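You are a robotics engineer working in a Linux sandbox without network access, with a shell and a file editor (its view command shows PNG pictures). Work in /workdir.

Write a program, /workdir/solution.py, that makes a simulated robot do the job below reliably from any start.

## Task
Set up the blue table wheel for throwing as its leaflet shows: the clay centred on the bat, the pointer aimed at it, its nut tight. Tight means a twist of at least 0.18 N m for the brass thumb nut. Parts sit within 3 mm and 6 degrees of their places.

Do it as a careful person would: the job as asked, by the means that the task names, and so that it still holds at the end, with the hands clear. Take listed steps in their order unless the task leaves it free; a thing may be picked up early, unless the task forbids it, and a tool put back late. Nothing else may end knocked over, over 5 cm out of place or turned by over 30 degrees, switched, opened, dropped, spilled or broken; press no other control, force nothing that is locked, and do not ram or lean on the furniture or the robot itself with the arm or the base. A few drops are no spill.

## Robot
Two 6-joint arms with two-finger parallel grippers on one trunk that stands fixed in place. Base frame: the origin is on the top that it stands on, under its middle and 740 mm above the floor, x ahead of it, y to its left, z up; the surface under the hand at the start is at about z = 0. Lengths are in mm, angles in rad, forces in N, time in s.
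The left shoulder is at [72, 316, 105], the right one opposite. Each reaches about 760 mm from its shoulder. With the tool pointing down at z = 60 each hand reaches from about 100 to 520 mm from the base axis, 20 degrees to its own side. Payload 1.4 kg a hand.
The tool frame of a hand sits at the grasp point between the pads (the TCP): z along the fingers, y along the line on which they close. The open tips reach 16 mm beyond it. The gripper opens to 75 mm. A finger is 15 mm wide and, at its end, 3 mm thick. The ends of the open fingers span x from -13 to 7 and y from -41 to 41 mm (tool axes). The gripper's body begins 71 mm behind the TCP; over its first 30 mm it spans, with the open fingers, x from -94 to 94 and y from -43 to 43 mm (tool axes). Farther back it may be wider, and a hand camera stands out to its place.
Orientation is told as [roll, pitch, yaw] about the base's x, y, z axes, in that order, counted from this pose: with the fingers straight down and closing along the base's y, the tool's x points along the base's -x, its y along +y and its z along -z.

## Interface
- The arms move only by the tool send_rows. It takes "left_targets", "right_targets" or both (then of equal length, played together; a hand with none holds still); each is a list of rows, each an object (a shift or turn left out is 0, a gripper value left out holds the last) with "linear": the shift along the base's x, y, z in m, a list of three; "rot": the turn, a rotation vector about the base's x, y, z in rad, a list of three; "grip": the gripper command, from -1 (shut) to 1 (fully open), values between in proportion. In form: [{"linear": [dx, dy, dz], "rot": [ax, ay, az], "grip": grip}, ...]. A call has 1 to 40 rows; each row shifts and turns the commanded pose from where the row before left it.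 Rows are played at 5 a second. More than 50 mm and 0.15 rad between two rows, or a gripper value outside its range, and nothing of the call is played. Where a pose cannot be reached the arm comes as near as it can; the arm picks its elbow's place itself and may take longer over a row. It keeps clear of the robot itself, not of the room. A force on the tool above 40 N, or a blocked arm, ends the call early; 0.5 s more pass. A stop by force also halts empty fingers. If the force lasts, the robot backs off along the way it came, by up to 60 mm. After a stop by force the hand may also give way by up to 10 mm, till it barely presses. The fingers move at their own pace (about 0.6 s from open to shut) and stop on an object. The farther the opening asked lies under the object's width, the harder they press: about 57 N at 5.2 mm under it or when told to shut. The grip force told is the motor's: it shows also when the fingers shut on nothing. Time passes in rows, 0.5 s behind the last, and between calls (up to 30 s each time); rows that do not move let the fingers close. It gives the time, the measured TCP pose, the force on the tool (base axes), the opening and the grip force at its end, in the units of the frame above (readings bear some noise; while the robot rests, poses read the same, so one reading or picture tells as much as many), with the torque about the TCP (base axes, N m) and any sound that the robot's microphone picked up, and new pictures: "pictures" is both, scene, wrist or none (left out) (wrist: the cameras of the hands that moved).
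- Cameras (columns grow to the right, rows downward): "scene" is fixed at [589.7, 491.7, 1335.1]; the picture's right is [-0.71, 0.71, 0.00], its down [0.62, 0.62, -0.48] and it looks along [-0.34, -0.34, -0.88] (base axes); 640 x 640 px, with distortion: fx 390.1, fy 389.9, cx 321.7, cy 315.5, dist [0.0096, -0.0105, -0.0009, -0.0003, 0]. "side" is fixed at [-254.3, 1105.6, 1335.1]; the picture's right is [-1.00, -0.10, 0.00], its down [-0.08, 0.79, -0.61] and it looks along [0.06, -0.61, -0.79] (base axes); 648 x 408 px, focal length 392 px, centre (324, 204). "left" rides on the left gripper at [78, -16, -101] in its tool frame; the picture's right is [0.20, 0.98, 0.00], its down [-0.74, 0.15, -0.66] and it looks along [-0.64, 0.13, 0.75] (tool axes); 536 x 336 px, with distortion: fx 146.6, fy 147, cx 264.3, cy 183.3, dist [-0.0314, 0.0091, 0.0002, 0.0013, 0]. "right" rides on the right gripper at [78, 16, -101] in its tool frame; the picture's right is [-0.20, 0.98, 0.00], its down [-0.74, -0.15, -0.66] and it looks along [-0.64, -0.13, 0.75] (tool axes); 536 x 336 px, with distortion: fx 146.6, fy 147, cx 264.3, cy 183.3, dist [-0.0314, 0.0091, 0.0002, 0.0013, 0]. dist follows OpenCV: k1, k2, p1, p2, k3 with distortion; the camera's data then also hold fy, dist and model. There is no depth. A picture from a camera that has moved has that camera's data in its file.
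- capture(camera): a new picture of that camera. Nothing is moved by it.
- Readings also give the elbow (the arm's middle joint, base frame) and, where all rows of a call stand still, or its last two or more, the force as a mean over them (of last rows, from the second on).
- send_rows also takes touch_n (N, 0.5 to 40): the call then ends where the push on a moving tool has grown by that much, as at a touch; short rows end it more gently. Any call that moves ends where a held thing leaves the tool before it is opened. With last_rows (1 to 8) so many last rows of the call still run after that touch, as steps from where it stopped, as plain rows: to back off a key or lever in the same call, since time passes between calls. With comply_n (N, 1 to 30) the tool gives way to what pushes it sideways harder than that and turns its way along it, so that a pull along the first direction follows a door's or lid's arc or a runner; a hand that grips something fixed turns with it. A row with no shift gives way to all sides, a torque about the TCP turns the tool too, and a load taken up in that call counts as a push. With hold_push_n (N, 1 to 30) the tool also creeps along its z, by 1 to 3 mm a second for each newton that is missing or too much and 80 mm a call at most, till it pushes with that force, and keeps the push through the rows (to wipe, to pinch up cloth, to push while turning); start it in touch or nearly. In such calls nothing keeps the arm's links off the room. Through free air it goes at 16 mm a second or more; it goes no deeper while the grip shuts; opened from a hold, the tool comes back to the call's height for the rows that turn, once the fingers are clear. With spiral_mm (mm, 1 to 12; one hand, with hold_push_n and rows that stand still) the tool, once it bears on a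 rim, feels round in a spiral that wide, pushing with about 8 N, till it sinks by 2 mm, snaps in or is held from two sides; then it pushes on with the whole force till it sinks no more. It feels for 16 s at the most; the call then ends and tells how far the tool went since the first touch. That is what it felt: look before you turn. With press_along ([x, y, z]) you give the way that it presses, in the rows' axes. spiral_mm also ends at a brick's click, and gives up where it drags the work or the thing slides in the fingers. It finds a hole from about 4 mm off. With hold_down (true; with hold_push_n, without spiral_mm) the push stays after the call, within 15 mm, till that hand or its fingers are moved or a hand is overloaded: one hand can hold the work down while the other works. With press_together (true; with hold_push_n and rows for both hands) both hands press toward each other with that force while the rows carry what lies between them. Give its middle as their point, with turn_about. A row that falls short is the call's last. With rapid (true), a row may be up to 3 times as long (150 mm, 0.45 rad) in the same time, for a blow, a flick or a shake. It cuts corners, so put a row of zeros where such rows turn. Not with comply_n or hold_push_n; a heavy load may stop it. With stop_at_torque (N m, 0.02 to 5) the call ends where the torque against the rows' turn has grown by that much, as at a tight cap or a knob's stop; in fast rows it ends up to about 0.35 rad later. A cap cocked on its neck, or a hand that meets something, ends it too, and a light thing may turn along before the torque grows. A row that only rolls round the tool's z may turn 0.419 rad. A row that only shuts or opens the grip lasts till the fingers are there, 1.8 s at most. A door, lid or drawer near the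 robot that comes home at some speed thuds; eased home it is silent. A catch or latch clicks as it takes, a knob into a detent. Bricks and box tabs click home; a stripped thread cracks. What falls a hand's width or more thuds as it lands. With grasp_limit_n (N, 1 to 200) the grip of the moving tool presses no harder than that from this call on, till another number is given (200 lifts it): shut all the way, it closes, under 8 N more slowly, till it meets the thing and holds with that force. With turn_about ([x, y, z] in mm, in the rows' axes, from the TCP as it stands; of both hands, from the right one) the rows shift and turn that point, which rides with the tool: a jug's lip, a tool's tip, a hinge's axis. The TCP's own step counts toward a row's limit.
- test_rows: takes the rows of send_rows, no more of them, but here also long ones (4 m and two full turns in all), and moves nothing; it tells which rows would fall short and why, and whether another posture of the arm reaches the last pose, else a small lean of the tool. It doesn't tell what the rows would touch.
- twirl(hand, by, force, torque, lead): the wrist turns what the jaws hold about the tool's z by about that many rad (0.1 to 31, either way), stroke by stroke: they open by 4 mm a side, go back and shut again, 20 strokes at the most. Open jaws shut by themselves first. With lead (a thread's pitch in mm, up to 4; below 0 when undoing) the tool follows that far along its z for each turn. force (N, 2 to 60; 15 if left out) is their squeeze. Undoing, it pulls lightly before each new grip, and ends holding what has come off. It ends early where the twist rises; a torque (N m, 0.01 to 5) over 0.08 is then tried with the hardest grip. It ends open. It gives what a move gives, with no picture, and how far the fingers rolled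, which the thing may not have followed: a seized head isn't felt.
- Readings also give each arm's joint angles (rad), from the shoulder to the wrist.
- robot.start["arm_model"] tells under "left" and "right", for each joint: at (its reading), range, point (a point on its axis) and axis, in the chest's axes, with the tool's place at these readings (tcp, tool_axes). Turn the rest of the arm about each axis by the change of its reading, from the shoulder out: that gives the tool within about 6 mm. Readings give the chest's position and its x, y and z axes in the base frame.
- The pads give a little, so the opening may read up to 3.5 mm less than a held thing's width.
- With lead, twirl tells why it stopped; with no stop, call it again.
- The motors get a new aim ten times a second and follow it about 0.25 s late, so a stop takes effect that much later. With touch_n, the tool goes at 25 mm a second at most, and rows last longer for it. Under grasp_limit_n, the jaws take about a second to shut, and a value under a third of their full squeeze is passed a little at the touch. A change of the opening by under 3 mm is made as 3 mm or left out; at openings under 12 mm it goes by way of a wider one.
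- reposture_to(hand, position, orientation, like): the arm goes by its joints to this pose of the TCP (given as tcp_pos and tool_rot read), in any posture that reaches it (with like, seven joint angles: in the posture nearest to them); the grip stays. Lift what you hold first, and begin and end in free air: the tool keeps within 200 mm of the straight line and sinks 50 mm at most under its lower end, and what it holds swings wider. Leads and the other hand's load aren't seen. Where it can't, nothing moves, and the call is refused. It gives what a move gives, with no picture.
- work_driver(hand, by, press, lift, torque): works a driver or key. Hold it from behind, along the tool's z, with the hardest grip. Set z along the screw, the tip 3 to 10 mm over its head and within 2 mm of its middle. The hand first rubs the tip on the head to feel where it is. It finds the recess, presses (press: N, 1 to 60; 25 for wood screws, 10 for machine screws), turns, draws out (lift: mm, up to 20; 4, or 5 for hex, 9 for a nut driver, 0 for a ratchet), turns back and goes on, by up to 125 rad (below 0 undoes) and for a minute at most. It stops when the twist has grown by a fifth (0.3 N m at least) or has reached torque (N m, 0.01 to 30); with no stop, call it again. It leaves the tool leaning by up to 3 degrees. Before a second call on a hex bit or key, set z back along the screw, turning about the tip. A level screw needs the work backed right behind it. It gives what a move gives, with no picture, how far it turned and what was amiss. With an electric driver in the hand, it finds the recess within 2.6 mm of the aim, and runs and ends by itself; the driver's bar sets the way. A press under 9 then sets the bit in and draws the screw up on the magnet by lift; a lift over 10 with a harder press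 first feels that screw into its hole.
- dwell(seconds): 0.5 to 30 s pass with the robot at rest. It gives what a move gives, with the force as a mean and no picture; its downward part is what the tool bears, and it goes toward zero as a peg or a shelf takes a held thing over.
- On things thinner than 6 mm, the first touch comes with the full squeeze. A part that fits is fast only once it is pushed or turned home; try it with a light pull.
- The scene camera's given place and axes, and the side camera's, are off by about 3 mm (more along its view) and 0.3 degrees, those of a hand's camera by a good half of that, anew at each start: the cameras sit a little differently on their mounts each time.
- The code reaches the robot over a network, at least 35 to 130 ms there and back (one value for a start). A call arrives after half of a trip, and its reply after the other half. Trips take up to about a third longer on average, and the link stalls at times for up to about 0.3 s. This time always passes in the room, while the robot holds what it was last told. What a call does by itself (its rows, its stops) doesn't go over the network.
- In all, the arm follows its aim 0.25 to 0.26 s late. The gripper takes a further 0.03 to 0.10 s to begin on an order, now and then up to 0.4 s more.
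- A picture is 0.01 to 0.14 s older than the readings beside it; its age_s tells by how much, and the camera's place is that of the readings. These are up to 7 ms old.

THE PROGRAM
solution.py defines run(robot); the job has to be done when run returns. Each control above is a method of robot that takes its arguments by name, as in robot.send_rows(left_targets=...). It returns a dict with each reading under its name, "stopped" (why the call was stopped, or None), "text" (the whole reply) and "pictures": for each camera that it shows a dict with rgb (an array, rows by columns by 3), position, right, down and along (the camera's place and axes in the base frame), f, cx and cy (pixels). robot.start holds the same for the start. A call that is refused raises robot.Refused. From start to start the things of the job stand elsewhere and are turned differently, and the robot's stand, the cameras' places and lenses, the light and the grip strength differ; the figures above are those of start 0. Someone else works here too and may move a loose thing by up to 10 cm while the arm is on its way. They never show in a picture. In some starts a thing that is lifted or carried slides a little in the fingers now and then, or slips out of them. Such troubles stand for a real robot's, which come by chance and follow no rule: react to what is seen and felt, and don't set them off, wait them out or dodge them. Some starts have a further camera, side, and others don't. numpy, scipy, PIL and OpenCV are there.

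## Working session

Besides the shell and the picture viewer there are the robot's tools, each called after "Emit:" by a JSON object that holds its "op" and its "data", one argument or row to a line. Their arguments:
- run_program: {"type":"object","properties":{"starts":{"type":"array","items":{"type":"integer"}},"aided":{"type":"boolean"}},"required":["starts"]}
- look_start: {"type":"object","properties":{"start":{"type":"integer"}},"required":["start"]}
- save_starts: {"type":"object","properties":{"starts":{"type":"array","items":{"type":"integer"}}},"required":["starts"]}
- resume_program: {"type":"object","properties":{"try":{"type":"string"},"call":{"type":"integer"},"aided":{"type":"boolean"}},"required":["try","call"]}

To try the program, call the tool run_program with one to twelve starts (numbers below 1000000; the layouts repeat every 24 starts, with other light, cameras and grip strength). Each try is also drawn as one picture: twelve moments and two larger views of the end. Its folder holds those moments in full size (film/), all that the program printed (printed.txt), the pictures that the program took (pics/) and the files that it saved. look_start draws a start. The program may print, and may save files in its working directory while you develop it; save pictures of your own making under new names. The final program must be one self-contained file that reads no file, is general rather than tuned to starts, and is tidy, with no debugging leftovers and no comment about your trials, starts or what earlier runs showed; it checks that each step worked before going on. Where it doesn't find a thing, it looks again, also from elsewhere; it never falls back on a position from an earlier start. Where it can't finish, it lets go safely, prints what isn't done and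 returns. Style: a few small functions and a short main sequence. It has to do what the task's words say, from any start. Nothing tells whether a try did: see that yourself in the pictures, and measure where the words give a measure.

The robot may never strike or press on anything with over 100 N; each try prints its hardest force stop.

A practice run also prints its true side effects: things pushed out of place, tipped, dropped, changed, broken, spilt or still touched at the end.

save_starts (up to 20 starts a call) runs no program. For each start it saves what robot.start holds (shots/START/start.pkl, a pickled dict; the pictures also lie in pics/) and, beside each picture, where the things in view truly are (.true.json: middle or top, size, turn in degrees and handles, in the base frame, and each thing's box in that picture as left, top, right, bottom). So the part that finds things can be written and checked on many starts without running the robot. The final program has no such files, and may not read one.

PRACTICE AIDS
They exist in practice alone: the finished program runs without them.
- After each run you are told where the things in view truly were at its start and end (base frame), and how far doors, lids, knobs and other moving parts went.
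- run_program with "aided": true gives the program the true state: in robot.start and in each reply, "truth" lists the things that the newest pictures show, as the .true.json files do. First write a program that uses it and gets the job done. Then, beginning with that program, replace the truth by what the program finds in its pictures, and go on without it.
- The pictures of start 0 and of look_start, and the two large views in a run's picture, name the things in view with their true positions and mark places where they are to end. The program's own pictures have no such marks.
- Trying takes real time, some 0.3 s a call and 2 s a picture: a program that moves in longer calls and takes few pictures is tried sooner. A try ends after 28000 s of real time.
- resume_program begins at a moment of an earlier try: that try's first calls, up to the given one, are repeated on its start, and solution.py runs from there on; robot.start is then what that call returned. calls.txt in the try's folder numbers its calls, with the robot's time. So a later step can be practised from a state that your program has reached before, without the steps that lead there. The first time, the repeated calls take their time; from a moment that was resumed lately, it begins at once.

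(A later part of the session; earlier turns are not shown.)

```bash
cd /workdir; cat src/60_arm.py src/75_grasps.py
```

```text
# ------------------------------------------------------------------- the arms

PLAY = np.array([0.003, 0.0016, 0.0016, 0.003, 0.003, 0.0035])
# Joint offsets, sag for each N m, play, and the shift and turn of the arm's foot and of its tool.
MODEL_MEAN = np.r_[[0] * 6, [0, 0.0008, 0.0012, 0.004, 0.013, -0.015], [0] * 6, [2, 0, -1.5, 0, -0.015, 0], [0] * 6]
MODEL_SIGMA = np.r_[[0.008, 0.01, 0.012, 0.045, 0.035, 0.04], [0.001, 0.0008, 0.0012, 0.005, 0.007, 0.015], PLAY,
                    [2, 2, 3, 0.005, 0.008, 0.003], [2, 2, 2, 0.006, 0.006, 0.012]]
NO_LOAD = (0, 0, 0), 0.0


def rows_along(poses, grip):
    rows = [offset(A, B) for A, B in zip(poses, poses[1:])]
    return [dict(linear=list(v[:3] / 1000), rot=list(v[3:]), **({} if grip is None else {'grip': grip})) for v in rows]


def grip_for(opening):
    return None if opening is None else float(np.clip(opening / 37.5 - 1, -1, 1))


def least_gap(points, solids):
    return min([points[:, 2].min()] + [solid.gap(place(to_solid, points)).min() for to_solid, _, solid in solids])


def room(balls, solids, spare=0.0):
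    """The least gap from the balls to the table and the solids, as a share of the gap that they need."""
    points, size, need = balls[:, :3], balls[:, 3], 0.5 + balls[:, 3] / 3 + spare
    least = ((points[:, 2] - size) / need).min()
    for entry in solids:
        if isinstance(entry, np.ndarray):
            gap = (cdist(points, entry[:, :3]) - entry[:, 3]).min(1)
            least = min(least, ((gap - size) / need).min())
            continue
        to_solid, middle, solid = entry
        near = norm(points - middle, axis=1) < solid.radius + size + need
        if near.any():
            least = min(least, ((solid.gap(place(to_solid, points[near])) - size[near]) / need[near]).min())
    return min(least, 1.0)


class Arm:
    """An arm and its hand. Its pose is where the tool truly is, its reading what the motors tell."""

    def __init__(self, cell, side):
        self.cell, self.side, self.belief = cell, side, cell.belief
        self.chain = Chain(1 if side == 'right' else -1)
        self.index = self.belief.add(MODEL_SIGMA)
        self.plays = itertools.cycle([self.belief.add(PLAY) for _ in range(5)] + [self.index[12:18]])
        self.hold, self.payload, self.q, self.balked = None, NO_LOAD, np.zeros(6), []
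        self.fingers = {s: Body(self.belief, np.eye(4), parent=self, shape=FINGERS[s], name='finger') for s in FINGERS}
        self.palm = Body(self.belief, np.eye(4), parent=self, shape=PALM, name='palm')
        self.read(cell.robot.start)
        self.assume_errors()
        picture = cell.robot.start['pictures'][side]
        camera = pose(picture['position'])
        camera[:3, :3] = Rotation.from_matrix(np.transpose([picture[k] for k in ('right', 'down', 'along')])).as_matrix()
        self.camera = Body(self.belief, inv(self.reading) @ camera, [1.7] * 3 + [0.003] * 3, self)
        self.gain, self.parked = gain_for(picture), self.bulk(self.lookout(-25 * self.chain.sign))

    def assume_errors(self):
        """The joints' offsets turn the tool by some degrees, but shift it only a little where it starts."""
        screws, A = self.chain.screws(self.frames), np.eye(30)
        A[18:21, :6] = np.cross(self.reading[:3, 3], screws[3:].T).T - screws[:3]
        self.belief.mean[self.index] = MODEL_MEAN
        self.belief.cov[np.ix_(self.index, self.index)] = A * MODEL_SIGMA ** 2 @ A.T

    def read(self, reply):
        self.reading = pose(reply[self.side + '_tcp_pos'], Rotation.from_euler('xyz', reply[self.side + '_tool_rot']).as_rotvec()) @ DOWN
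        self.opening, self.force = reply[self.side + '_grip_width'], np.array(reply[self.side + '_contact_force'])
        self.twist = reply[self.side + '_wrist_torque'][2]
        q, _ = self.chain.joints(self.reading)
        self.belief.fade(self.index[12:18], np.exp(-np.abs(q - self.q) / 0.15), PLAY)
        self.q, self.frames = q, self.chain.frames(q)
        self.loads = self.chain.loads(self.frames, self.payload)
        for side, finger in self.fingers.items():
            finger.T = pose(side * self.opening / 2 * Y)

    def true_pose(self, q, loads):
        offsets, sag, play, foot, tip = self.belief.mean[self.index].reshape(5, 6)
        return step(foot) @ self.chain.frames(q + offsets + sag * loads + play)[6] @ step(tip)

    @property
    def pose(self):
        return self.true_pose(self.q, self.loads)

    def jacobian(self):
        J, screws = np.zeros((6, len(self.belief.mean))), self.chain.screws(self.frames)
        J[:, self.index] = np.hstack([screws, screws * self.loads, screws, np.eye(6), adjoint(self.pose)])
        return J

    def aim(self, T):
        """The reading at which the tool truly is at T."""
        A = T
        for _ in range(3):
            q, _ = self.chain.joints(A)
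            frames = self.chain.frames(q)
            A = frames[6] @ inv(self.true_pose(q, self.chain.loads(frames, self.payload))) @ T
        return A

    def balls(self, frames=None, T=None, opening=None):
        """Balls that fill the arm and its hand, as they are or with the tool at T."""
        frames, T = (self.frames, self.pose) if frames is None else (frames, T)
        hand = place_balls(T, hand_balls(round(self.opening if opening is None else opening), self.chain.sign))
        return np.vstack([hand] + [place_balls(frames[k], balls) for k, balls in ARM_BALLS.items()])

    def lookout(self, azimuth, out=0.0):
        """The frames with the hand high over the top and its camera looking down."""
        return self.chain.frames(np.array([self.chain.sign * azimuth * DEG, out, 1.35 - out, 1.4, np.pi / 2, 0]))

    def bulk(self, frames):
        """Balls that the other arm keeps out of when this one stands so."""
        upper_arm = place_balls(frames[1], np.array([(0, 0, z, 40 if z > 0 else 62) for z in range(-80, 300, 68)]))
        return np.vstack([self.balls(frames, frames[6], 75)[-17:], upper_arm]) + [0, 0, 0, 65]

    @property
    def other(self):
        return next(arm for arm in self.cell.arms if arm is not self)

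    @property
    def held(self):
        return [thing for thing in self.cell.things if thing.parent is self]

    def posture(self, T):
        """The joint angles for a true pose, and how far they and their readings are from the limits."""
        q, margin = self.chain.joints(T)
        return q, min(margin + 0.02, self.chain.joints(self.aim(T))[1]) if -0.02 < margin < 0.25 else margin

    def ease(self, T, opening, solids):
        """How well the arm can stand with its tool at T: 1 is in comfort, below 0 not at all."""
        q, margin = self.posture(T)
        if margin < 0.03:
            return margin - 0.03
        balls = self.balls(self.chain.frames(q), T, opening)
        from_foot = norm(place(T, self.camera.T[:3, 3])[:2] - self.chain.links[0, :2])
        ease = min((margin - 0.03) / 0.15, max(0.1, from_foot / 50 - 1.7), room(balls, solids + [self.other.parked]))
        return ease * 0.3 ** sum(apart(T, other) < 20 for other in self.balked)

    def travel(self, T, opening=None):
        """Goes to the true pose T in an arc by the joints, clear of everything."""
        for _ in range(3):
            stopped = self.send([self.chain.frames(q)[6] for q in self.route(T, opening)[1:]], opening)['stopped']
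            if norm(offset(self.pose, T)[:3]) < 18:
                return
            if stopped:
                break
        self.balked.append(T)
        raise Failed(f'the {self.side} arm was held up on its way ({stopped or "out of reach"})')

    def route(self, T, opening):
        """The lowest arc that has room."""
        solids, best = self.cell.solids(self.held) + [self.other.bulk(self.other.frames)], (-np.inf, None)
        for knots in self.detours(self.aim(T)):
            path = self.arc(knots)
            best = max(best, (self.clearance(path, opening, solids), path), key=lambda b: b[0])
            if best[0] > 0.85:
                break
        if best[0] < -0.1:
            self.balked.append(T)
            raise Failed(f'no clear way for the {self.side} arm')
        log('   route', round(best[0], 2), max(self.chain.frames(q)[6][2, 3] for q in best[1]).round())
        return best[1]

    def detours(self, reading):
        """Fours of postures that span ever higher ways to a reading: first over both ends, then with the arm drawn in."""
        chance, (goal, _) = np.random.default_rng(0), self.chain.joints(reading)
        for rise in np.linspace(0, 300, 50):
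            over = [self.chain.joints(lifted(T, rise * chance.uniform(0.3, 1)))[0] for T in (self.reading, reading)]
            yield np.array([self.q, *over, goal])
        for rise in np.linspace(0.2, 1.6, 100):
            high = np.r_[chance.uniform([-0.7, 0.7, 1.0], [0.3, 1.3, 1.4]), np.pi / 2]
            knots = self.q + np.outer([0, *chance.uniform([0, 0.7], [0.3, 1]), 1], goal - self.q)
            knots[1:3, 1:5] += rise * chance.uniform(0.3, 1, (2, 1)) * (high - knots[1:3, 1:5])
            yield knots

    def arc(self, knots):
        """Postures along the curve that four postures span, a row apart, slow at both ends."""
        def curve(n):
            t = np.linspace(0, 1, n + 1)[:, None]
            t = t - 0.7 * np.sin(2 * np.pi * t) / (2 * np.pi)
            blend = np.hstack([(1 - t) ** 3, 3 * t * (1 - t) ** 2, 3 * t * t * (1 - t), t ** 3])
            return (blend @ knots).clip(np.minimum(LOWER + 0.13, ends.min(0)), np.maximum(UPPER - 0.13, ends.max(0)))
        ends = knots[::3].clip(LOWER + 0.02, UPPER - 0.02)
        poses = [self.chain.frames(q)[6] for q in curve(12)]
        steps = np.array([offset(A, B) for A, B in zip(poses, poses[1:])])
        return curve(int(12 * max(norm(steps[:, :3], axis=1).max() / 40, norm(steps[:, 3:], axis=1).max() / 0.125)) + 2)

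    def clearance(self, path, opening, solids):
        """The room for the arm and its load along a path; it needs more, the farther it is from the ends."""
        frames = [self.chain.frames(q) for q in path]
        load = [np.c_[place(part.local, part.shape.points), np.zeros(len(part.shape.points))] for part in self.held]
        balls, spare = [], []
        for row, (q, F) in enumerate(zip(path[1:], frames[1:])):
            T = self.true_pose(q, self.chain.loads(F, self.payload))
            away = min(apart(F[6], end[6]) for end in (frames[0], frames[-1]))
            balls.append(np.vstack([self.balls(F, T, opening if row > 1 else None)] + [place_balls(T, b) for b in load]))
            spare.append(np.full(len(balls[-1]), min(0.35 * away, 20)))
        return room(np.vstack(balls), solids, np.concatenate(spare))

    def call(self, control, **options):
        reply = getattr(self.cell.robot, control)(**options)
        for arm in self.cell.arms:
            arm.read(reply)
        return reply

    def send(self, readings, opening=None, **options):
        """Goes through these readings, a row to each; gives the last reply."""
        rows = rows_along([self.reading, *readings], grip_for(opening))
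        for k in range(0, len(rows), 40):
            reply = self.call('send_rows', **{self.side + '_targets': rows[k:k + 40]}, **options)
            if self.held and (self.opening < self.hold.grasp.width / 2 or 'left the tool' in (reply['stopped'] or '')):
                raise Lost(self.held[0], 'slipped out of the fingers')
            if reply['stopped']:
                break
        return reply

    def move(self, T, opening=None, pace=25, **options):
        """Goes straight to the true pose T, by pace mm a row."""
        v = offset(self.reading, self.chain.within_range(self.aim(self.chain.within_range(T))))
        n = int(max(norm(v[:3]) / pace, norm(v[3:]) / 0.12)) + 1
        return self.send([shifted(self.reading, v * (k + 1) / n) for k in range(n)], opening, **options)

    def reach(self, T, within=0.7, **options):
        """Moves to T and takes up what the soft joints leave undone, unless something is in the way."""
        for share in (1, 0.7, 0.6, 0.6, 0.5):
            way = norm(offset(self.pose, T)[:3])
            stopped = self.move(between(self.pose, T, share), **options)['stopped']
            left = offset(self.pose, T)
            if stopped or norm(left[:3]) > max(7, 0.7 * way) or norm(left * [1, 1, 0.6, 40, 40, 40]) < within:
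                break

    def swing(self, centre, angle, sink=0.0, **options):
        """Turns the hand about the upright through a point."""
        start, shares = self.pose, np.linspace(0, 1, int(abs(angle) / 0.1) + 2)[1:]
        poses = [pose(centre - sink * min(4 * s, 1) * Z, angle * s * Z) @ pose(-centre) @ start for s in shares]
        return self.send([self.aim(T) for T in poses], **options)

    def grip(self, opening, **options):
        return self.send([self.reading], opening, **options)

    def frozen(self):
        """The camera, the palm and the fingers, tied to the present posture."""
        still, bodies = copy.copy(self), [copy.copy(body) for body in (self.camera, self.palm, *self.fingers.values())]
        for body in bodies:
            body.parent = still
        return bodies

    def view(self, picture=None):
        picture = picture or self.grip(None, pictures='wrist')['pictures'][self.side]
        (camera, *hand), others = self.frozen(), self.other.balls()
        return View(picture, self.gain, camera, hand + self.other.frozen()[2:], self.cell.things, others[others[:, 3] > 8])

    def snapshot(self, *wanted):
        """Looks, and gives the view for later use; it keeps the joints' present play to itself."""
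        view = self.view()
        self.look(*wanted, view=view)
        self.index = np.r_[self.index[:12], next(self.plays), self.index[18:]]
        self.belief.fade(self.index[12:18], 0, PLAY)
        return view

    def look(self, *wanted, view=None):
        """Takes a picture and learns from all that it shows; gives how well each thing fits."""
        view = view or self.view()
        if self.opening > 60 and not self.held:
            for finger in view.hand[1:3]:
                view.observe(finger)
        eye = self.camera.pose[:3, 3]
        near = [b for b in self.cell.things if b not in wanted and norm(b.pose[:3, 3] - eye) < 450 + b.shape.radius]
        fits = {body: view.observe(body, body in wanted) for body in [*wanted, *near]}
        for part in self.held:
            if part.name == 'post' and fits[part] > THERE and (fall := view.run_out(part)) > 3:
                log('NOTE ran out', fall)
                part.T = part.T @ pose(-fall * Z)
                part.loosen([0, 0, fall / 2, 0, 0, 0], part.pose)
                part.loosen(*part.slack)
                fits[part] = view.observe(part)
        return fits


# --------------------------------------------------------------------- grasps

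PAD = np.array([(7.1, 0, -40), (7.1, 0, 16), (-3.5, 0, 16), (-53, 0, -40)])


def pinch(point, heading, tilt, depth, lean=0.0):
    """The tool with its pads centred on a point and reaching some depth below it."""
    outline = place(tool((0, 0, 0), 0, tilt), PAD)
    low = outline[:, 2].argmin()
    z = outline[low, 2] + depth
    x = np.mean([np.interp(z, side[:, 2], side[:, 0]) for side in (outline[low::-1], outline[low:])])
    return pose(point, heading * Z) @ spin(lean, X) @ tool((-x, 0, -z), 0, tilt)


class Grasp(NamedTuple):
    tool: np.ndarray   # in the part's frame
    askew: np.ndarray  # the same before the fingers have lined the part up
    point: np.ndarray  # between the pads
    width: float
    cost: float
    lie: np.ndarray    # how the part rests when it is taken so


# The ways in which a part may rest on a level face.
UPRIGHT = np.eye(4)
ROD_SIDE, PIN_OVER = pose(6 * Z, np.pi / 2 * Y), pose(10 * Z, np.pi * Y)
NUT_SIDE, NUT_OVER = pose(13.2 * Z, np.pi / 2 * Y), pose(14.2 * Z, np.pi * Y)
POINTER_END, POINTER_OVER = pose(11 * Z, -np.pi / 2 * Y), pose(14.8 * Z, np.pi * X)
POINTER_SIDES = [pose(11 * Z, side * np.pi / 2 * X) for side in (1, -1)]
BALL_TILTS = [lifted(T, -place(T, SHAPES['ball'].points)[:, 2].min())
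              for T in (spin(angle * DEG, Y) for angle in (30, 60, 102, 130, 158, 180))]
STEEP = range(-40, 56, 5)
SKEWS = -0.2, -0.1, 0.1, 0.2
SPOTS = (0, 220), (-100, -235), (-40, -215), (-30, 290), (-80, 215), (-50, 380)  # from the wheel's middle


def grasps(spots, width, depth, tilts, best_tilt, lie=UPRIGHT, skews=()):
    """All pinches at the spots (point, heading, lean, cost) of a part that rests so."""
    found = []
    for (point, heading, lean, cost), tilt, skew in itertools.product(spots, tilts, (0, *skews)):
        point = np.array(point, float)
        T = inv(lie) @ pinch(place(lie, point), heading, tilt * DEG, depth, lean)
        askew = pose(point + abs(skew) * width / 2 * lie[2, 2] * Z, skew * X) @ pose(-point) @ T
        found.append(Grasp(T, askew, point, width, cost + abs(tilt - best_tilt) / 120 + 0.8 * abs(skew) ** 0.5, lie))
    return found


def around(point, n, first=0.0, cost=0.0):
    return [(point, first + a, 0, cost) for a in turns(n)]


class Kind(NamedTuple):
    """How a part is handled."""
    grasps: list
    gap: float       # from each open finger to the part
    force: float     # the most that it is squeezed with
    mass: float
    symmetry: int    # how many turns about its axis look the same
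    sink: float      # how far it goes down onto its seat
    waits: tuple = (UPRIGHT,)  # how it may be put down between two grasps


KINDS = {
    'pan': Kind(grasps([((118.6 * np.cos(a), 118.6 * np.sin(a), 32), a + side * np.pi / 2, side * 0.185, abs(a - np.pi / 2) / 3)
                        for a in np.arange(30, 151, 10) * DEG for side in (1, -1)], 3.8, 14, range(-10, 51, 10), 15),
                12, 200, 0.15, 1, 16),
    'head': Kind(grasps(around((0, 0, 20), 2, np.pi / 2), 52, 12, range(10, 31, 5), 20) +
                 grasps(around((0, 0, 20), 2, np.pi / 2, 0.6), 52, 12, (0, 5, 35, 40), 20), 8, 200, 0.4, 2, 18),
    'pin': Kind(grasps(around((0, 0, 5), 24), 12, 3, range(0, 61, 10), 10) +
                grasps(around((0, 0, 8), 2) + around((0, 0, 10.5), 2, 0, 0.1), 12, 4, STEEP, -30, ROD_SIDE, (-0.5, -0.25, 0.25, 0.5)) +
                grasps(around((0, 0, 3), 24), 12, 4.5, STEEP, 45, PIN_OVER), 9, 200, 0, 24, 12, (ROD_SIDE,)),
    'bat': Kind(grasps(around((69.5, 0, 9), 2, np.pi / 2) + around((-69.5, 0, 9), 2, np.pi / 2), 17, 7.5, range(-5, 56, 5), 15),
                7.5, 200, 0.2, 2, 10),
    'ball': Kind(grasps(around((0, 0, 19), 24), 52, 8, range(0, 51, 10), 15) +
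                 [g for lie in BALL_TILTS[2:] for g in grasps(around((0, 0, 19), 24), 52, 8, range(-25, 56, 10), 35, lie)
                  if abs(g.tool[2, 1]) < 0.4], 12, 6, 0.12, 24, 0),
    'post': Kind(grasps([spot for z in (50, 65, 80, 100) for spot in around((0, 0, z), 4, 0, z / 400)], 12, 10, range(30, 81, 5), 45) +
                 grasps([spot for z in (60, 80, 100) for spot in around((0, 0, z), 2, 0, z / 400)], 12, 4, STEEP, -20,
                        ROD_SIDE, (-0.3, 0.3)), 19, 200, 0.05, 4, 30, (ROD_SIDE,)),
    'pointer': Kind(grasps(around((0, 0, 8), 2), 22, 5.5, range(-10, 56, 5), 20, skews=SKEWS) +
                    grasps([spot for x in (30, 45, 60) for spot in around((x, 0, 5), 2, 0, x / 150)], 12, 3.5, range(-10, 56, 5), 20,
                           skews=SKEWS) +
                    grasps(around((40, 0, 5), 2), 12, 4, range(-60, 41, 5), -40, POINTER_END) +
                    grasps(around((45, 0, 5), 2), 12, 4, STEEP, 0, POINTER_OVER) +
                    [g for lie in POINTER_SIDES for g in grasps(around((45, 0, 5), 2), 9, 4, STEEP, 0, lie)],
                    8, 200, 0.02, 1, 26, (UPRIGHT, POINTER_END)),
    'nut': Kind(grasps(around((0, 0, 8.5), 24), 26.4, 4.5, range(10, 56, 5), 25) +
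                grasps(around((0, 0, 9.5), 2), 26.4, 4.5, STEEP, -30, NUT_SIDE) +
                grasps(around((0, 0, 8), 24), 26.4, 3.5, STEEP, 45, NUT_OVER), 10, 200, 0.05, 24, 4.5, (UPRIGHT, NUT_SIDE)),
}


def lies_of(name):
    return list({id(grasp.lie): grasp.lie for grasp in KINDS[name].grasps}.values()) if name in KINDS else [UPRIGHT]


def backed_off(T, name, up=Z):
    """Where the open hand goes after it has let go of a part."""
    return lifted(T, 10) @ pose(-50 * Z) if name == 'post' else pose((50 if name == 'ball' else 32) * up) @ T


def approach(T, grasp, name):
    """Where the open hand waits before it takes a part, which may lean."""
    return backed_off(T, name, (T @ inv(grasp.lie @ grasp.tool))[:3, 2])


def like(T, name):
    return [T @ spin(a) for a in turns(KINDS[name].symmetry)]


def drop_at(spot):
    """A part that is not upright may be let go this far over the top."""
    return 0 if spot[2, 2] > 0.9 else 10


class Hold(NamedTuple):
    merit: float
    arm: Arm
    grasp: Grasp
    opening: float


class Planner:
    """Chooses the hand and the grasp for a part."""

    def __init__(self, cell, part):
        self.cell, self.part, self.kind = cell, part, KINDS[part.name]
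        self.solids, self.known = cell.solids([part]), {}

    def ease(self, hold, T, rise, taking=False):
        if T[2, 2] > 0 or abs(T[2, 1]) > 0.7:
            return -1.0
        key, name = (hold.arm.side, hold.opening, rise, taking, (T.round(2) + 0.0).tobytes()), self.part.name
            ease = 1.0
            for at in (T, lifted(T, max(rise + 7, 16)), approach(T, hold.grasp, name) if taking else backed_off(T, name)):
                if ease > 0:
                    ease = min(ease, hold.arm.ease(at, hold.opening, self.solids))
            self.known[key] = ease

    def sift(self, holds, poses, rise, taking=False):
        """Those of the holds that also serve at one of the poses, best first."""
        rated = [(hold, max(self.ease(hold, T @ (hold.grasp.askew if taking else hold.grasp.tool), rise, taking) for T in poses))
                 for hold in holds]
        return sorted([hold._replace(merit=min(hold.merit, ease - hold.grasp.cost)) for hold, ease in rated if ease > 0],
                      key=lambda hold: -hold.merit)

    def holds(self, lie):
        gap = self.kind.gap if lie is UPRIGHT else 7
        return [Hold(1 - grasp.cost, arm, grasp, grasp.width + 2 * gap)
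                for grasp in self.kind.grasps if grasp.lie is lie for arm in self.cell.arms]

    def takes(self, T):
        """How the part rests at T, and the holds with which it can be taken from there."""
        lie = max(lies_of(self.part.name), key=lambda lie: (T @ inv(lie))[2, 2])
        return lie, self.sift(self.holds(lie), [T], self.kind.sink * (lie is UPRIGHT), taking=True)

    def plan(self, T, seats, detour=True):
        """(merit, hold, spot): the hold for the part at T, and where to put it down if it can't go to a seat in one."""
        now, first = self.takes(T)
        if self.part.name == 'ball' and now is not UPRIGHT:
            return self.righting(first)
        best = max([(hold.merit, hold, None) for hold in self.sift(first, seats, self.kind.sink)[:1]] + [(-9, None, None)],
                   key=lambda way: way[0])
        for lie in self.kind.waits:
            if best[0] < 0.3 and first and (lie is UPRIGHT or now is not UPRIGHT):
                last = self.sift([hold for hold in self.holds(lie) if hold.merit > 0.3], seats, self.kind.sink)[:24]
                for spot in self.spots(lie):
                    onward = self.sift(last, [spot], 0)
                    hither = onward and onward[0].merit - 0.35 > best[0] and self.bring(first[:30 if lie is now else 120], spot)
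                    if hither and min(hither[0].merit, onward[0].merit) - 0.35 > best[0]:
                        best = min(hither[0].merit, onward[0].merit) - 0.35, hither[0], spot
        for spot in self.spots(now, *self.kind.waits) if detour and first and best[1] is None else ():
            hither = self.bring(first[:60], spot)
            if hither and self.plan(spot, seats, False)[0] > -0.3:
                return hither[0].merit, hither[0], spot
        return best

    def righting(self, holds):
        """The way that puts overturned clay down nearest to upright, so that it can rock onto its base."""
        holds = sorted(holds, key=lambda hold: hold.grasp.tool[2, 2] - hold.merit / 4)[:10]
        return next(((hold.merit, hold, spot) for spot in self.spots(UPRIGHT, *BALL_TILTS) for hold in self.bring(holds, spot)),
                    (-9, None, None))

    def nudges(self):
        """Ways to push the part along with the shut fingertips: merit, arm, the tool against the part and its shift."""
        T, points = self.part.pose, place(self.part.pose, self.part.shape.edges[:, :3])
        foot, all_solids = np.r_[self.part.middle[:2], points[:, 2].min() + 3.5], self.cell.solids()
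        for length, angle in itertools.product((35, 70), turns(16)):
            way, (along, aside) = spin(angle)[:3, 0], ((points - foot) @ spin(angle)[:3, :2]).T
            path, start = np.outer(np.linspace(0, length, 8), way), foot + (along[abs(aside) < 10].min() - 9) * way
            if min(least_gap(points[::3] + shift + 2 * Z, self.solids) for shift in path[1:]) > 0:
                gain = np.log(len(self.takes(pose(path[-2]) @ T)[1]) + 2.2 - way[0])
                for arm, heading, tilt in itertools.product(self.cell.arms, turns(12), (-0.3, 0, 0.3, 0.6, 0.9)):
                    tips = pinch(start, heading, tilt, 0)
                    if arm.ease(tips, 0, all_solids) > 0:
                        ease = min(arm.ease(pose(shift) @ tips, 0, self.solids) for shift in (25 * Z, *path[::-2], path[0]))
                        yield gain * min(ease, arm.ease(tips, 0, all_solids)), arm, inv(T) @ tips, path[-1]

    def bring(self, holds, spot):
        return self.sift(holds, like(lifted(spot, drop_at(spot)), self.part.name), 0)

    def spots(self, *lies):
        """Free places round the wheel where the part may wait."""
        wheel = self.cell.named('wheel')[0].pose
        for lie, (x, y) in itertools.product(lies, SPOTS):
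            centred = pose(-place(lie, self.part.shape.middle) * [1, 1, 0]) @ lie
            for heading in turns(24)[:24 // self.kind.symmetry] if lie is UPRIGHT else turns(12):
                spot = pose(place(wheel, np.array([x, y, 0])) * [1, 1, 0], heading * Z) @ centred
                if self.is_free(spot):
                    yield spot

    def is_free(self, spot):
        points = place(lifted(spot, 16), self.part.shape.points)
        return room(np.c_[points, np.zeros(len(points))], self.solids, 15) > 0.95
```

```bash
cd /workdir; cat src/80_handling.py
```

```text
# ------------------------------------------------------------------- handling

HOME = 2.3    # a part that is this near the bottom of its seat is in
RUN_OUT = 22  # room for the post to slide down in the fingers on its way
SEATED = np.array([0.7, 0.7, 0.3, 0.02, 0.02, 0.03])
# How far short of its seat and aside a part lands, try by try. As it presses, the soft wrist slides it ahead.
LANDINGS = [(0, 0), (0, 0), (2.7, 0), (2.7, -1), (0, 0), (3.5, 1.2), (3.5, -2), (0, 0), (2, 0), (2.7, 2.2)]
# Where the hands look from: the side, the arm's heading in degrees and how far it leans out.
OVERVIEWS = [[('left', 30, 0), ('left', 0, 0.5), ('left', -5, 0), ('left', -50, 0),
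              ('right', 45, 0), ('right', 25, -0.55), ('right', 10, 0.1)],
             [('right', -10, -0.3), ('right', 25, 0.5), ('right', 70, 0.1),
              ('left', -70, 0.3), ('left', -28, 0), ('left', 0, -0.55), ('left', 30, 0.5), ('left', 50, 0)]]


def grasped(hold, part):
    """The pads have centred the part and lined it up with themselves."""
    arm = hold.arm
    part.attach(arm)
    part.T = part.T @ hold.grasp.askew @ inv(hold.grasp.tool)
    part.loosen([0.3, 2, 0.3, 0.1, 0.01, 0.05], arm.pose)
    part.settle(arm.pose @ inv(hold.grasp.tool), [9, 0.3, 9, 0.015, 1, 0.015], arm.pose, arm)
    arm.hold, arm.payload = hold, (place(part.local, part.shape.middle), KINDS[part.name].mass)


def may_slide(hold, part, sink=1.5, turn=0.005):
    """A held part may sink in the fingers and droop round the line between them."""
    pads = place(part.pose, hold.grasp.point)
    lever = norm((part.middle - pads)[:2])
    part.loosen([0.1, 0.1, sink, 0.002, 0.002, 0.002], pose(pads))
    part.loosen([0, 0, 0, 0, turn + lever / 1500, 0], pose(pads - hold.arm.pose[:3, 3]) @ hold.arm.pose)


def park(arm):
    T = arm.lookout(-25 * arm.chain.sign)[6]
    if norm(offset(arm.pose, T)[:3]) > 30:
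        arm.travel(T)


def overview(cell, places):
    """Pictures of the whole top from above."""
    views = []
    for side, azimuth, out in places:
        arm = cell.arms[side == 'right']
        if arm.other.q[0] > 0.3 or arm.other.q[1] > 0.3:
            park(arm.other)
        with contextlib.suppress(Failed):
            arm.travel(arm.lookout(azimuth, out)[6], 75)
        views.append(arm.snapshot())
    return views


def survey(cell):
    """Looks over the whole top, and once more from other places if a part is still missing."""
    for places in OVERVIEWS:
        cell.seek(overview(cell, places))
        if not cell.missing:
            return
    raise Failed('not found: ' + ', '.join(part.name for part in cell.missing))


def visit(cell, arms, points, distances, worth, obstacles=()):
    """Takes a hand to where its camera sees these points well; gives the arm, or None if there is no such place."""
    solids, ways = cell.solids() + list(obstacles), []
    for arm, distance, heading, tilt in itertools.product(arms, distances, turns(24), (5, 25, 40, 55, 70, 85)):
        T = tool(points.mean(0), heading, tilt * DEG) @ pose((-40, 0, -distance))
        ease, eye = arm.ease(T, 75, solids), (T @ arm.camera.local)[:3, 3]
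        if ease > 0.2:
            seen = unhidden(eye, points, [thing for thing in cell.things if not thing.held]).mean()
            ways.append((min(ease, 0.7) + 2 * seen - distance / 300 + worth(eye), arm, T))
    for _, arm, T in sorted(ways, key=lambda way: -way[0])[:12:3]:
        with contextlib.suppress(Failed):
            if not arm.other.held:
                park(arm.other)
            arm.travel(T, 75)
            log('   watch', arm.side, round(_, 2), show(T))
            return arm


def ring(point, radius):
    return point + rod(radius, 0, 0, sides=8)


def second_eye(arm, point, tools):
    """One camera tells distance poorly, so the free hand comes to look from the side, clear of the arm at these poses."""
    taken = [arm.bulk(arm.chain.frames(arm.chain.joints(T)[0])) for T in tools]
    sight = unit((point - (tools[0] @ arm.camera.local)[:3, 3]) * [1, 1, 0])
    watcher = visit(arm.cell, [arm.other], ring(point, 8), (100, 140, 190),
                    lambda eye: -abs(unit((point - eye) * [1, 1, 0]) @ sight), taken)
    if watcher:
        watcher.look(*arm.cell.named('wheel'))
    return watcher


def loose_round(cell, point):
    return [thing for thing in cell.things if thing.name not in ('', 'wheel') and not thing.parent
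            and norm(thing.middle - point) < 100 + thing.shape.radius]


def look_round(cell, part, point, radius, distance, views, count):
    """Adds pictures of a place where the part may be, each taken from another side."""
    points = ring(point, radius)
    points[:, 2] = cell.ground(points).clip(0, 130) + 8
    for _ in range(count):
        sights = [unit(view.camera.pose[:3, 3] - points.mean(0)) for view in views]
        arm = visit(cell, cell.arms, points, [distance], lambda eye: min(
            [3 * norm(unit(eye - points.mean(0)) - sight) for sight in sights] + [2]) + unit(eye - points.mean(0))[2])
        if arm:
            views.append(arm.snapshot(*loose_round(cell, point)))
            focus(views[-1], part)


def weigh(part, views, T, sigma, parent):
    """Puts the part at T and corrects it by the pictures; gives how much of its edges is found, and how much is in sight."""
    part.put(T, 1e-3 * np.ones(6), parent)
    part.loosen(sigma, pose(part.middle))
    for view in views[::-1]:
        view.observe(part, not parent)
    matches = [view.match(part, False) for view in views]
    return sum(match.support for match in matches), sum(match.support / (match.fit + 0.01) + 1 for match in matches)


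def suspects(cell, part, views, point, reach, seats):
    """Where the part may be: how much likelier that is than a leaning pose, then the pose, its sigma and its parent."""
    for base, seat in seats:
        if norm((place(base.pose @ seat, part.shape.middle) - point)[:2]) < 2.5 * reach:
            yield 0.15, (seat, SEATED, base)
    for T, lie in itertools.islice(cell.hunt(part, lies_of(part.name), views, point, reach), 6):
        yield 0.06 + 0.02 * (lie is UPRIGHT), (cell.levelled(part, T, lie), [3, 3, 0.4, 0.004, 0.004, 0.1], None)
        yield 0.0, (T, [3, 3, 3, 0.06, 0.06, 0.1], None)


def best_pose(cell, part, views, point, reach, seats):
    """Puts the part at the pose about a point that the pictures bear out best; gives the share of its edges that fits."""
    belief, best = cell.belief, (0, 0, None)
    mean, cov = belief.mean, belief.cov
    for bonus, where in list(suspects(cell, part, views, point, reach, seats)):
        belief.mean, belief.cov = mean.copy(), cov.copy()
        found, shown = weigh(part, views, *where)
        log('      try', bonus, show(part.pose), round(found), round(found / shown, 2), cell.bears(part, part.pose, 5))
        twin = any(norm(other.middle - part.middle) < 9 for other in cell.named(part.name))
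        unmistakable = part.shape.large and found > 0.72 * shown
        if not twin and (unmistakable or cell.bears(part, part.pose, 5)):
            best = max(best, (found + (bonus - SEEN) * shown, found / shown, where), key=lambda b: b[0])
    belief.mean, belief.cov = mean, cov
    if best[2]:
        weigh(part, views, *best[2])
    return best[1]


def likely_places(cell, part, last):
    """Where the thing was last, then where its colour shows, then farther off; each with how widely to search."""
    yield from [(last, 50), (last, 110)]
    for places in OVERVIEWS * (part.name in LOOKS):
        yield from [(place(T, part.shape.middle) * [1, 1, 0], 25) for T, _ in guesses(overview(cell, places), part.name)]
    yield from [(last + 180 * way, 90) for way in (Y, -Y, -X, X)]


def find_again(cell, part, seats=()):
    """Looks for a thing that is not where it was, and makes sure of it from near."""
    away = [thing for thing in cell.things if part in (thing, thing.parent)]
    cell.things[:] = [thing for thing in cell.things if thing not in away]
    last = part.middle * [1, 1, 0]
    for thing in loose_round(cell, last):
        thing.loosen([3, 3, 0, 0, 0, 0.04], thing.pose)
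    for point, reach in likely_places(cell, part, last):
        views, before = [], (cell.belief.mean.copy(), cell.belief.cov.copy())
        look_round(cell, part, point, reach, 100 + 1.5 * reach, views, 3)
        if views and best_pose(cell, part, views, point, reach, seats) > SEEN:
            point = part.middle * [1, 1, 0]
            look_round(cell, part, point, part.shape.radius / 2, 50 + part.shape.radius, views, 2)
            if best_pose(cell, part, views, point, round(6 + part.shape.radius / 7), seats) > FOUND + part.shape.radius / 1000:
                cell.things += away
                part.faint = norm(point - last) < 8
                return
        cell.belief.mean, cell.belief.cov = before
    raise Failed(f'the {part.name} is lost')


def release(hold, part):
    hold.arm.payload = NO_LOAD
    hold.arm.grip(hold.opening)
    hold.arm.move(backed_off(hold.arm.pose, part.name), pace=10)


def close_in(hold, part, share):
    """Takes the open fingers down to the part, but for a share of the way."""
    arm = hold.arm
    for _ in range(2):
        T = part.pose @ hold.grasp.askew
        goal = between(T, approach(T, hold.grasp, part.name), share)
        arm.reach(goal, 1.5 if share else 0.7, pace=6, touch_n=10)
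        if norm(offset(arm.pose, goal)[:3]) < 4:
            return
    arm.balked.append(T)
    release(hold, part)
    raise Lost(part, 'cannot be reached so')


def take(hold, part):
    """Picks the part up and draws it clear of where it lay."""
    arm, kind = hold.arm, KINDS[part.name]
    rack = [part.parent] if part.parent in arm.cell.named('rack') else []
    park(arm.other)
    arm.travel(approach(part.pose @ hold.grasp.askew, hold.grasp, part.name), hold.opening)
    part.loosen(TURNED * (not rack), pose(part.pose[:3, 3]))
    for share in (1, 0.55, 0):
        fits = arm.look(*rack, part)
        if share and max(fits[body] + 0.2 * body.faint for body in (*rack, part)) < THERE:
            raise Lost((*rack, part)[0], 'is not where it was')
        close_in(hold, part, share)
    arm.look(part)
    arm.grip(0, grasp_limit_n=kind.force)
    if abs(arm.opening - hold.grasp.width) > 6 or arm.opening < 2:
        release(hold, part)
        raise Lost(part, 'was missed by the fingers')
    grasped(hold, part)
    clear = part.middle[2] + kind.sink + 8
    arm.move(lifted(arm.pose, kind.sink + 6), pace=6)
    for _ in range(4):
        arm.move(lifted(arm.pose, 15))
        may_slide(hold, part)
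        arm.look(part)
        if part.middle[2] > clear:
            break


class Placing:
    """A held part on its way to a seat on a base or on the top, with one of the turns that look the same."""

    def __init__(self, hold, part, base, seat, turn):
        self.hold, self.arm, self.part, self.base = hold, hold.arm, part, base
        self.seat, self.turned = seat, seat @ spin(turn)
        self.rim, self.watcher, self.lead = KINDS[part.name].sink if base else 0, None, np.zeros(3)

    def over(self, height):
        return lifted(self.base.pose @ self.turned if self.base else self.turned, height)

    @property
    def miss(self):
        return offset(self.over(0), self.part.pose)

    def tool(self, height):
        return pose(self.lead) @ self.over(height) @ inv(self.part.local)

    def look(self):
        both = self.part, *[self.base] * bool(self.base)
        fit = self.arm.look(*both)[self.part]
        return max(fit, self.watcher.look(*both[::-1])[self.part] - 0.1) if self.watcher else fit

    def bumped(self, turn):
        """Looks after a touch, which may rock a loose base and turn a round part in the fingers."""
        if self.base and self.base.parent:
            self.base.loosen([0.2, 0.2, 0, 0.02, 0.02, 0.01], self.base.pose)
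        if self.part.held and KINDS[self.part.name].symmetry > 4:
            may_slide(self.hold, self.part, 0.2, turn)
        return self.look()

    def arrive(self):
        self.arm.travel(self.tool(self.rim + 16 + RUN_OUT * (self.part.name == 'post')))
        may_slide(self.hold, self.part)
        if self.base and self.part.name in ('ball', 'post', 'pointer', 'nut'):
            self.watch()

    def watch(self):
        self.watcher = second_eye(self.arm, self.over(self.rim + 3)[:3, 3], [self.tool(0), self.tool(self.rim + 16)])

    def hover(self):
        for height in (10, 4):
            self.look()
            if self.arm.posture(self.tool(self.rim))[1] < -0.03:
                raise Failed(f'the {self.part.name} has turned too far in the fingers')
            self.arm.reach(self.tool(self.rim + height), 0.2 + height / 8, pace=5, touch_n=15)
        if self.bumped(0) < THERE and self.rim and self.part.shape.radius > 60:
            raise Failed(f'the {self.part.name} has shifted in the fingers')

    def touch_down(self, depth=4, force=5):
        self.arm.move(self.tool(-depth), pace=2, touch_n=force)
        self.bumped(0.02)
        log('   left', self.miss[:3])

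    def feel(self):
        self.arm.send([self.arm.reading] * 3, hold_push_n=8, spiral_mm=3, press_along=[0, 0, -1])
        self.bumped(0.06)
        log('   left after spiral', self.miss[:3])

    def is_under(self, height, within=5):
        return self.miss[2] < height and norm(self.miss[:2]) < within

    def lower(self):
        """Goes down from touch to touch and feels round where the part bears on a ledge; tells whether it got in."""
        ledge, deep = self.rim, max(HOME, 0.4 * self.rim)
        for force in (5, 7, 9, 11):
            self.touch_down(force=force + 2 * self.lead.any())
            if not self.is_under(max(ledge - 1.5, deep)) and self.is_under(np.inf, 2) and not self.lead.any():
                self.feel()
            self.lead = np.zeros(3)
            if self.is_under(HOME) or not self.is_under(ledge - 1.5):
                break
            ledge = self.miss[2]
            self.arm.move(self.tool(ledge + 1))
        return self.is_under(deep, max(5, deep))

    def insert(self):
        ahead = unit((self.arm.pose[:3, 3] - self.arm.frames[3][:3, 3]) * [1, 1, 0])
        for attempt, (short, aside) in enumerate(LANDINGS[2:] if self.part.name == 'post' else LANDINGS[:-2]):
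            if attempt and not self.watcher:
                self.watch()
            self.lead = aside * np.cross(Z, ahead) - short * ahead
            self.hover()
            if self.lower():
                return
            self.arm.move(lifted(self.arm.pose, self.rim + 12 - self.miss[2]), pace=4)
            if attempt % 2:
                self.part.loosen(*self.part.slack)
                self.part.loosen(TURNED, self.part.pose)
            self.bumped(0.01)
        raise Failed(f'the {self.part.name} does not go into its place')

    def true_up(self):
        """Turns a base that was pushed round within its play back, by the part that sits on it."""
        base = self.base
        turn = offset(base.parent.pose @ base.T @ self.turned, self.part.pose)[5]
        log('   TRUE', turn / DEG)
        if abs(turn) > 1.4 * DEG:
            self.arm.swing(base.pose[:3, 3], -1.2 * np.clip(turn, -0.05, 0.05), touch_n=10)
            base.put(base.T, SEATED / 2, base.parent)
            self.look()

    def stand(self):
        for _ in range(3):
            self.hover()
            self.touch_down(0.5, 3)
            if not self.base or norm(self.miss[:2]) < 0.9:
                break
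            self.lead = self.lead - self.miss[:3] * [0.7, 0.7, 0]

    def let_go(self):
        part, fall = self.part, max(self.miss[2] - HOME, 0)
        log('   SEAT', self.miss * [1, 1, 1, 57, 57, 57])
        part.attach(self.base)
        release(self.hold, part)
        part.put(self.seat, SEATED + ([0, 0, fall / 2, 0, 0, 0] if self.rim else [0.8, 0.8, 0.2, 0, 0, 0]), self.base)
        fit = self.bumped(0)
        log('   FREE', offset(self.over(0) @ inv(self.turned) @ self.seat, part.pose) * [1, 1, 1, 57, 57, 57])
        if fit < (FOUND if self.base else SEEN):
            raise Lost(part, 'is not where it was put')


def carry(planner, hold, base, seats):
    """Brings the held part to over that one of the seats at which the arm is most at ease."""
    ways = [Placing(hold, planner.part, base, seat, turn) for seat in seats for turn in turns(planner.kind.symmetry)]
    placing = max(ways, key=lambda way: planner.ease(hold, way.tool(drop_at(way.seat)), way.rim))
    placing.arrive()
    return placing


def set_down(planner, hold, spots):
    placing = carry(planner, hold, None, spots)
    placing.stand()
    hold.arm.move(lifted(hold.arm.pose, 1))
    placing.let_go()


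def nudge(planner):
    """Pushes a part that no hand can take where it lies toward more room."""
    part, (merit, arm, tips, shift) = planner.part, max(planner.nudges(), key=lambda way: way[0], default=[0] * 4)
    if merit > 0:
        log('NOTE nudge', arm.side, round(merit, 2), shift)
        park(arm.other)
        arm.travel(lifted(part.pose @ tips, 35), 0)
        for height in (20, 0):
            arm.look(part)
            arm.reach(lifted(part.pose @ tips, height), 1.2, pace=4, touch_n=6)
        arm.move(pose(shift) @ arm.pose, pace=4, touch_n=8)
        part.put(pose(0.7 * shift) @ part.pose, SURPRISE)
        arm.move(lifted(arm.pose, 35))


def fetch(cell, part, base, seat):
    """Brings a part to just over its seat, if need be by way of a free spot."""
    for _ in range(5):
        planner = Planner(cell, part)
        _, hold, spot = planner.plan(part.pose, like(base.pose @ seat, part.name))
        if hold is None:
            if not part.parent:
                nudge(planner)
            break
        log('PLAN', part.name, hold.arm.side, round(_, 2), spot is not None, show(hold.grasp.tool))
        take(hold, part)
        if spot is None:
            return carry(planner, hold, base, [seat])
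        set_down(planner, hold, [spot])
        if part.name == 'ball':
            raise Lost(part, 'may have rolled')
    raise Failed(f'neither hand can take the {part.name} to its place')


def put_away(arm):
    """Puts down what the hand holds, at a free spot if it can."""
    for part in arm.held:
        planner, hold = Planner(arm.cell, part), arm.hold._replace(grasp=arm.hold.grasp._replace(tool=inv(part.local)))
        spots = [spot for spot in planner.spots(*planner.kind.waits) if planner.bring([hold], spot)]
        with contextlib.suppress(Failed):
            set_down(planner, hold, spots or list(planner.spots(hold.grasp.lie)) or [part.pose])
    for part in arm.held:
        local = part.local
        part.attach(None)
        arm.move(lifted(arm.pose, -part.pose[2, 3]), pace=4, touch_n=5)
        part.put(arm.pose @ local, SURPRISE)
        release(arm.hold, part)


def sits(part, base, seat, within):
    """Whether the part is on its seat; one that fell into it rides on the base from then on."""
    seat = min(like(seat, part.name), key=lambda T: apart(base.pose @ T, part.pose))
    miss = offset(base.pose @ seat, part.pose)
    proud = place(part.pose, part.shape.points)[:, 2].max() - place(base.pose @ seat, part.shape.points)[:, 2].max()
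    if norm(miss[:2]) > within or miss[2] > 3 or proud > 5 or norm(miss[3:]) > 0.2:
        log('NOTE off its seat' if norm(miss[:3]) < 30 else '   away', miss * [1, 1, 1, 57, 57, 57], round(proud, 1))
        return False
    if part.parent is not base:
        part.put(seat, SEATED, base)
    return True


def install(cell, part, base, seat):
    """Puts a part on its seat and sees that it sits there."""
    seats = [(base, seat)] + [(part.parent, part.T)] * bool(part.parent)
    for attempt in range(12):
        try:
            placing = fetch(cell, part, base, seat)
            if placing.rim:
                placing.insert()
            else:
                placing.stand()
            if part.name == 'bat':
                placing.true_up()
            placing.let_go()
        except Lost as lost:
            log('NOTE', lost)
            if part.held:
                hold = part.parent.hold
                part.attach(None)
                release(hold, part)
            find_again(cell, lost.thing, seats * (lost.thing is part))
        except Failed as trouble:
            log('NOTE', trouble)
            for arm in cell.arms:
                put_away(arm)
            find_again(cell, *((part.parent,) if part.parent in cell.named('rack') else (part, seats)))
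        if sits(part, base, seat, 5 if KINDS[part.name].sink else 1.3 + attempt / 10):
            return
    raise Failed(f'the {part.name} does not stay in its place')
```

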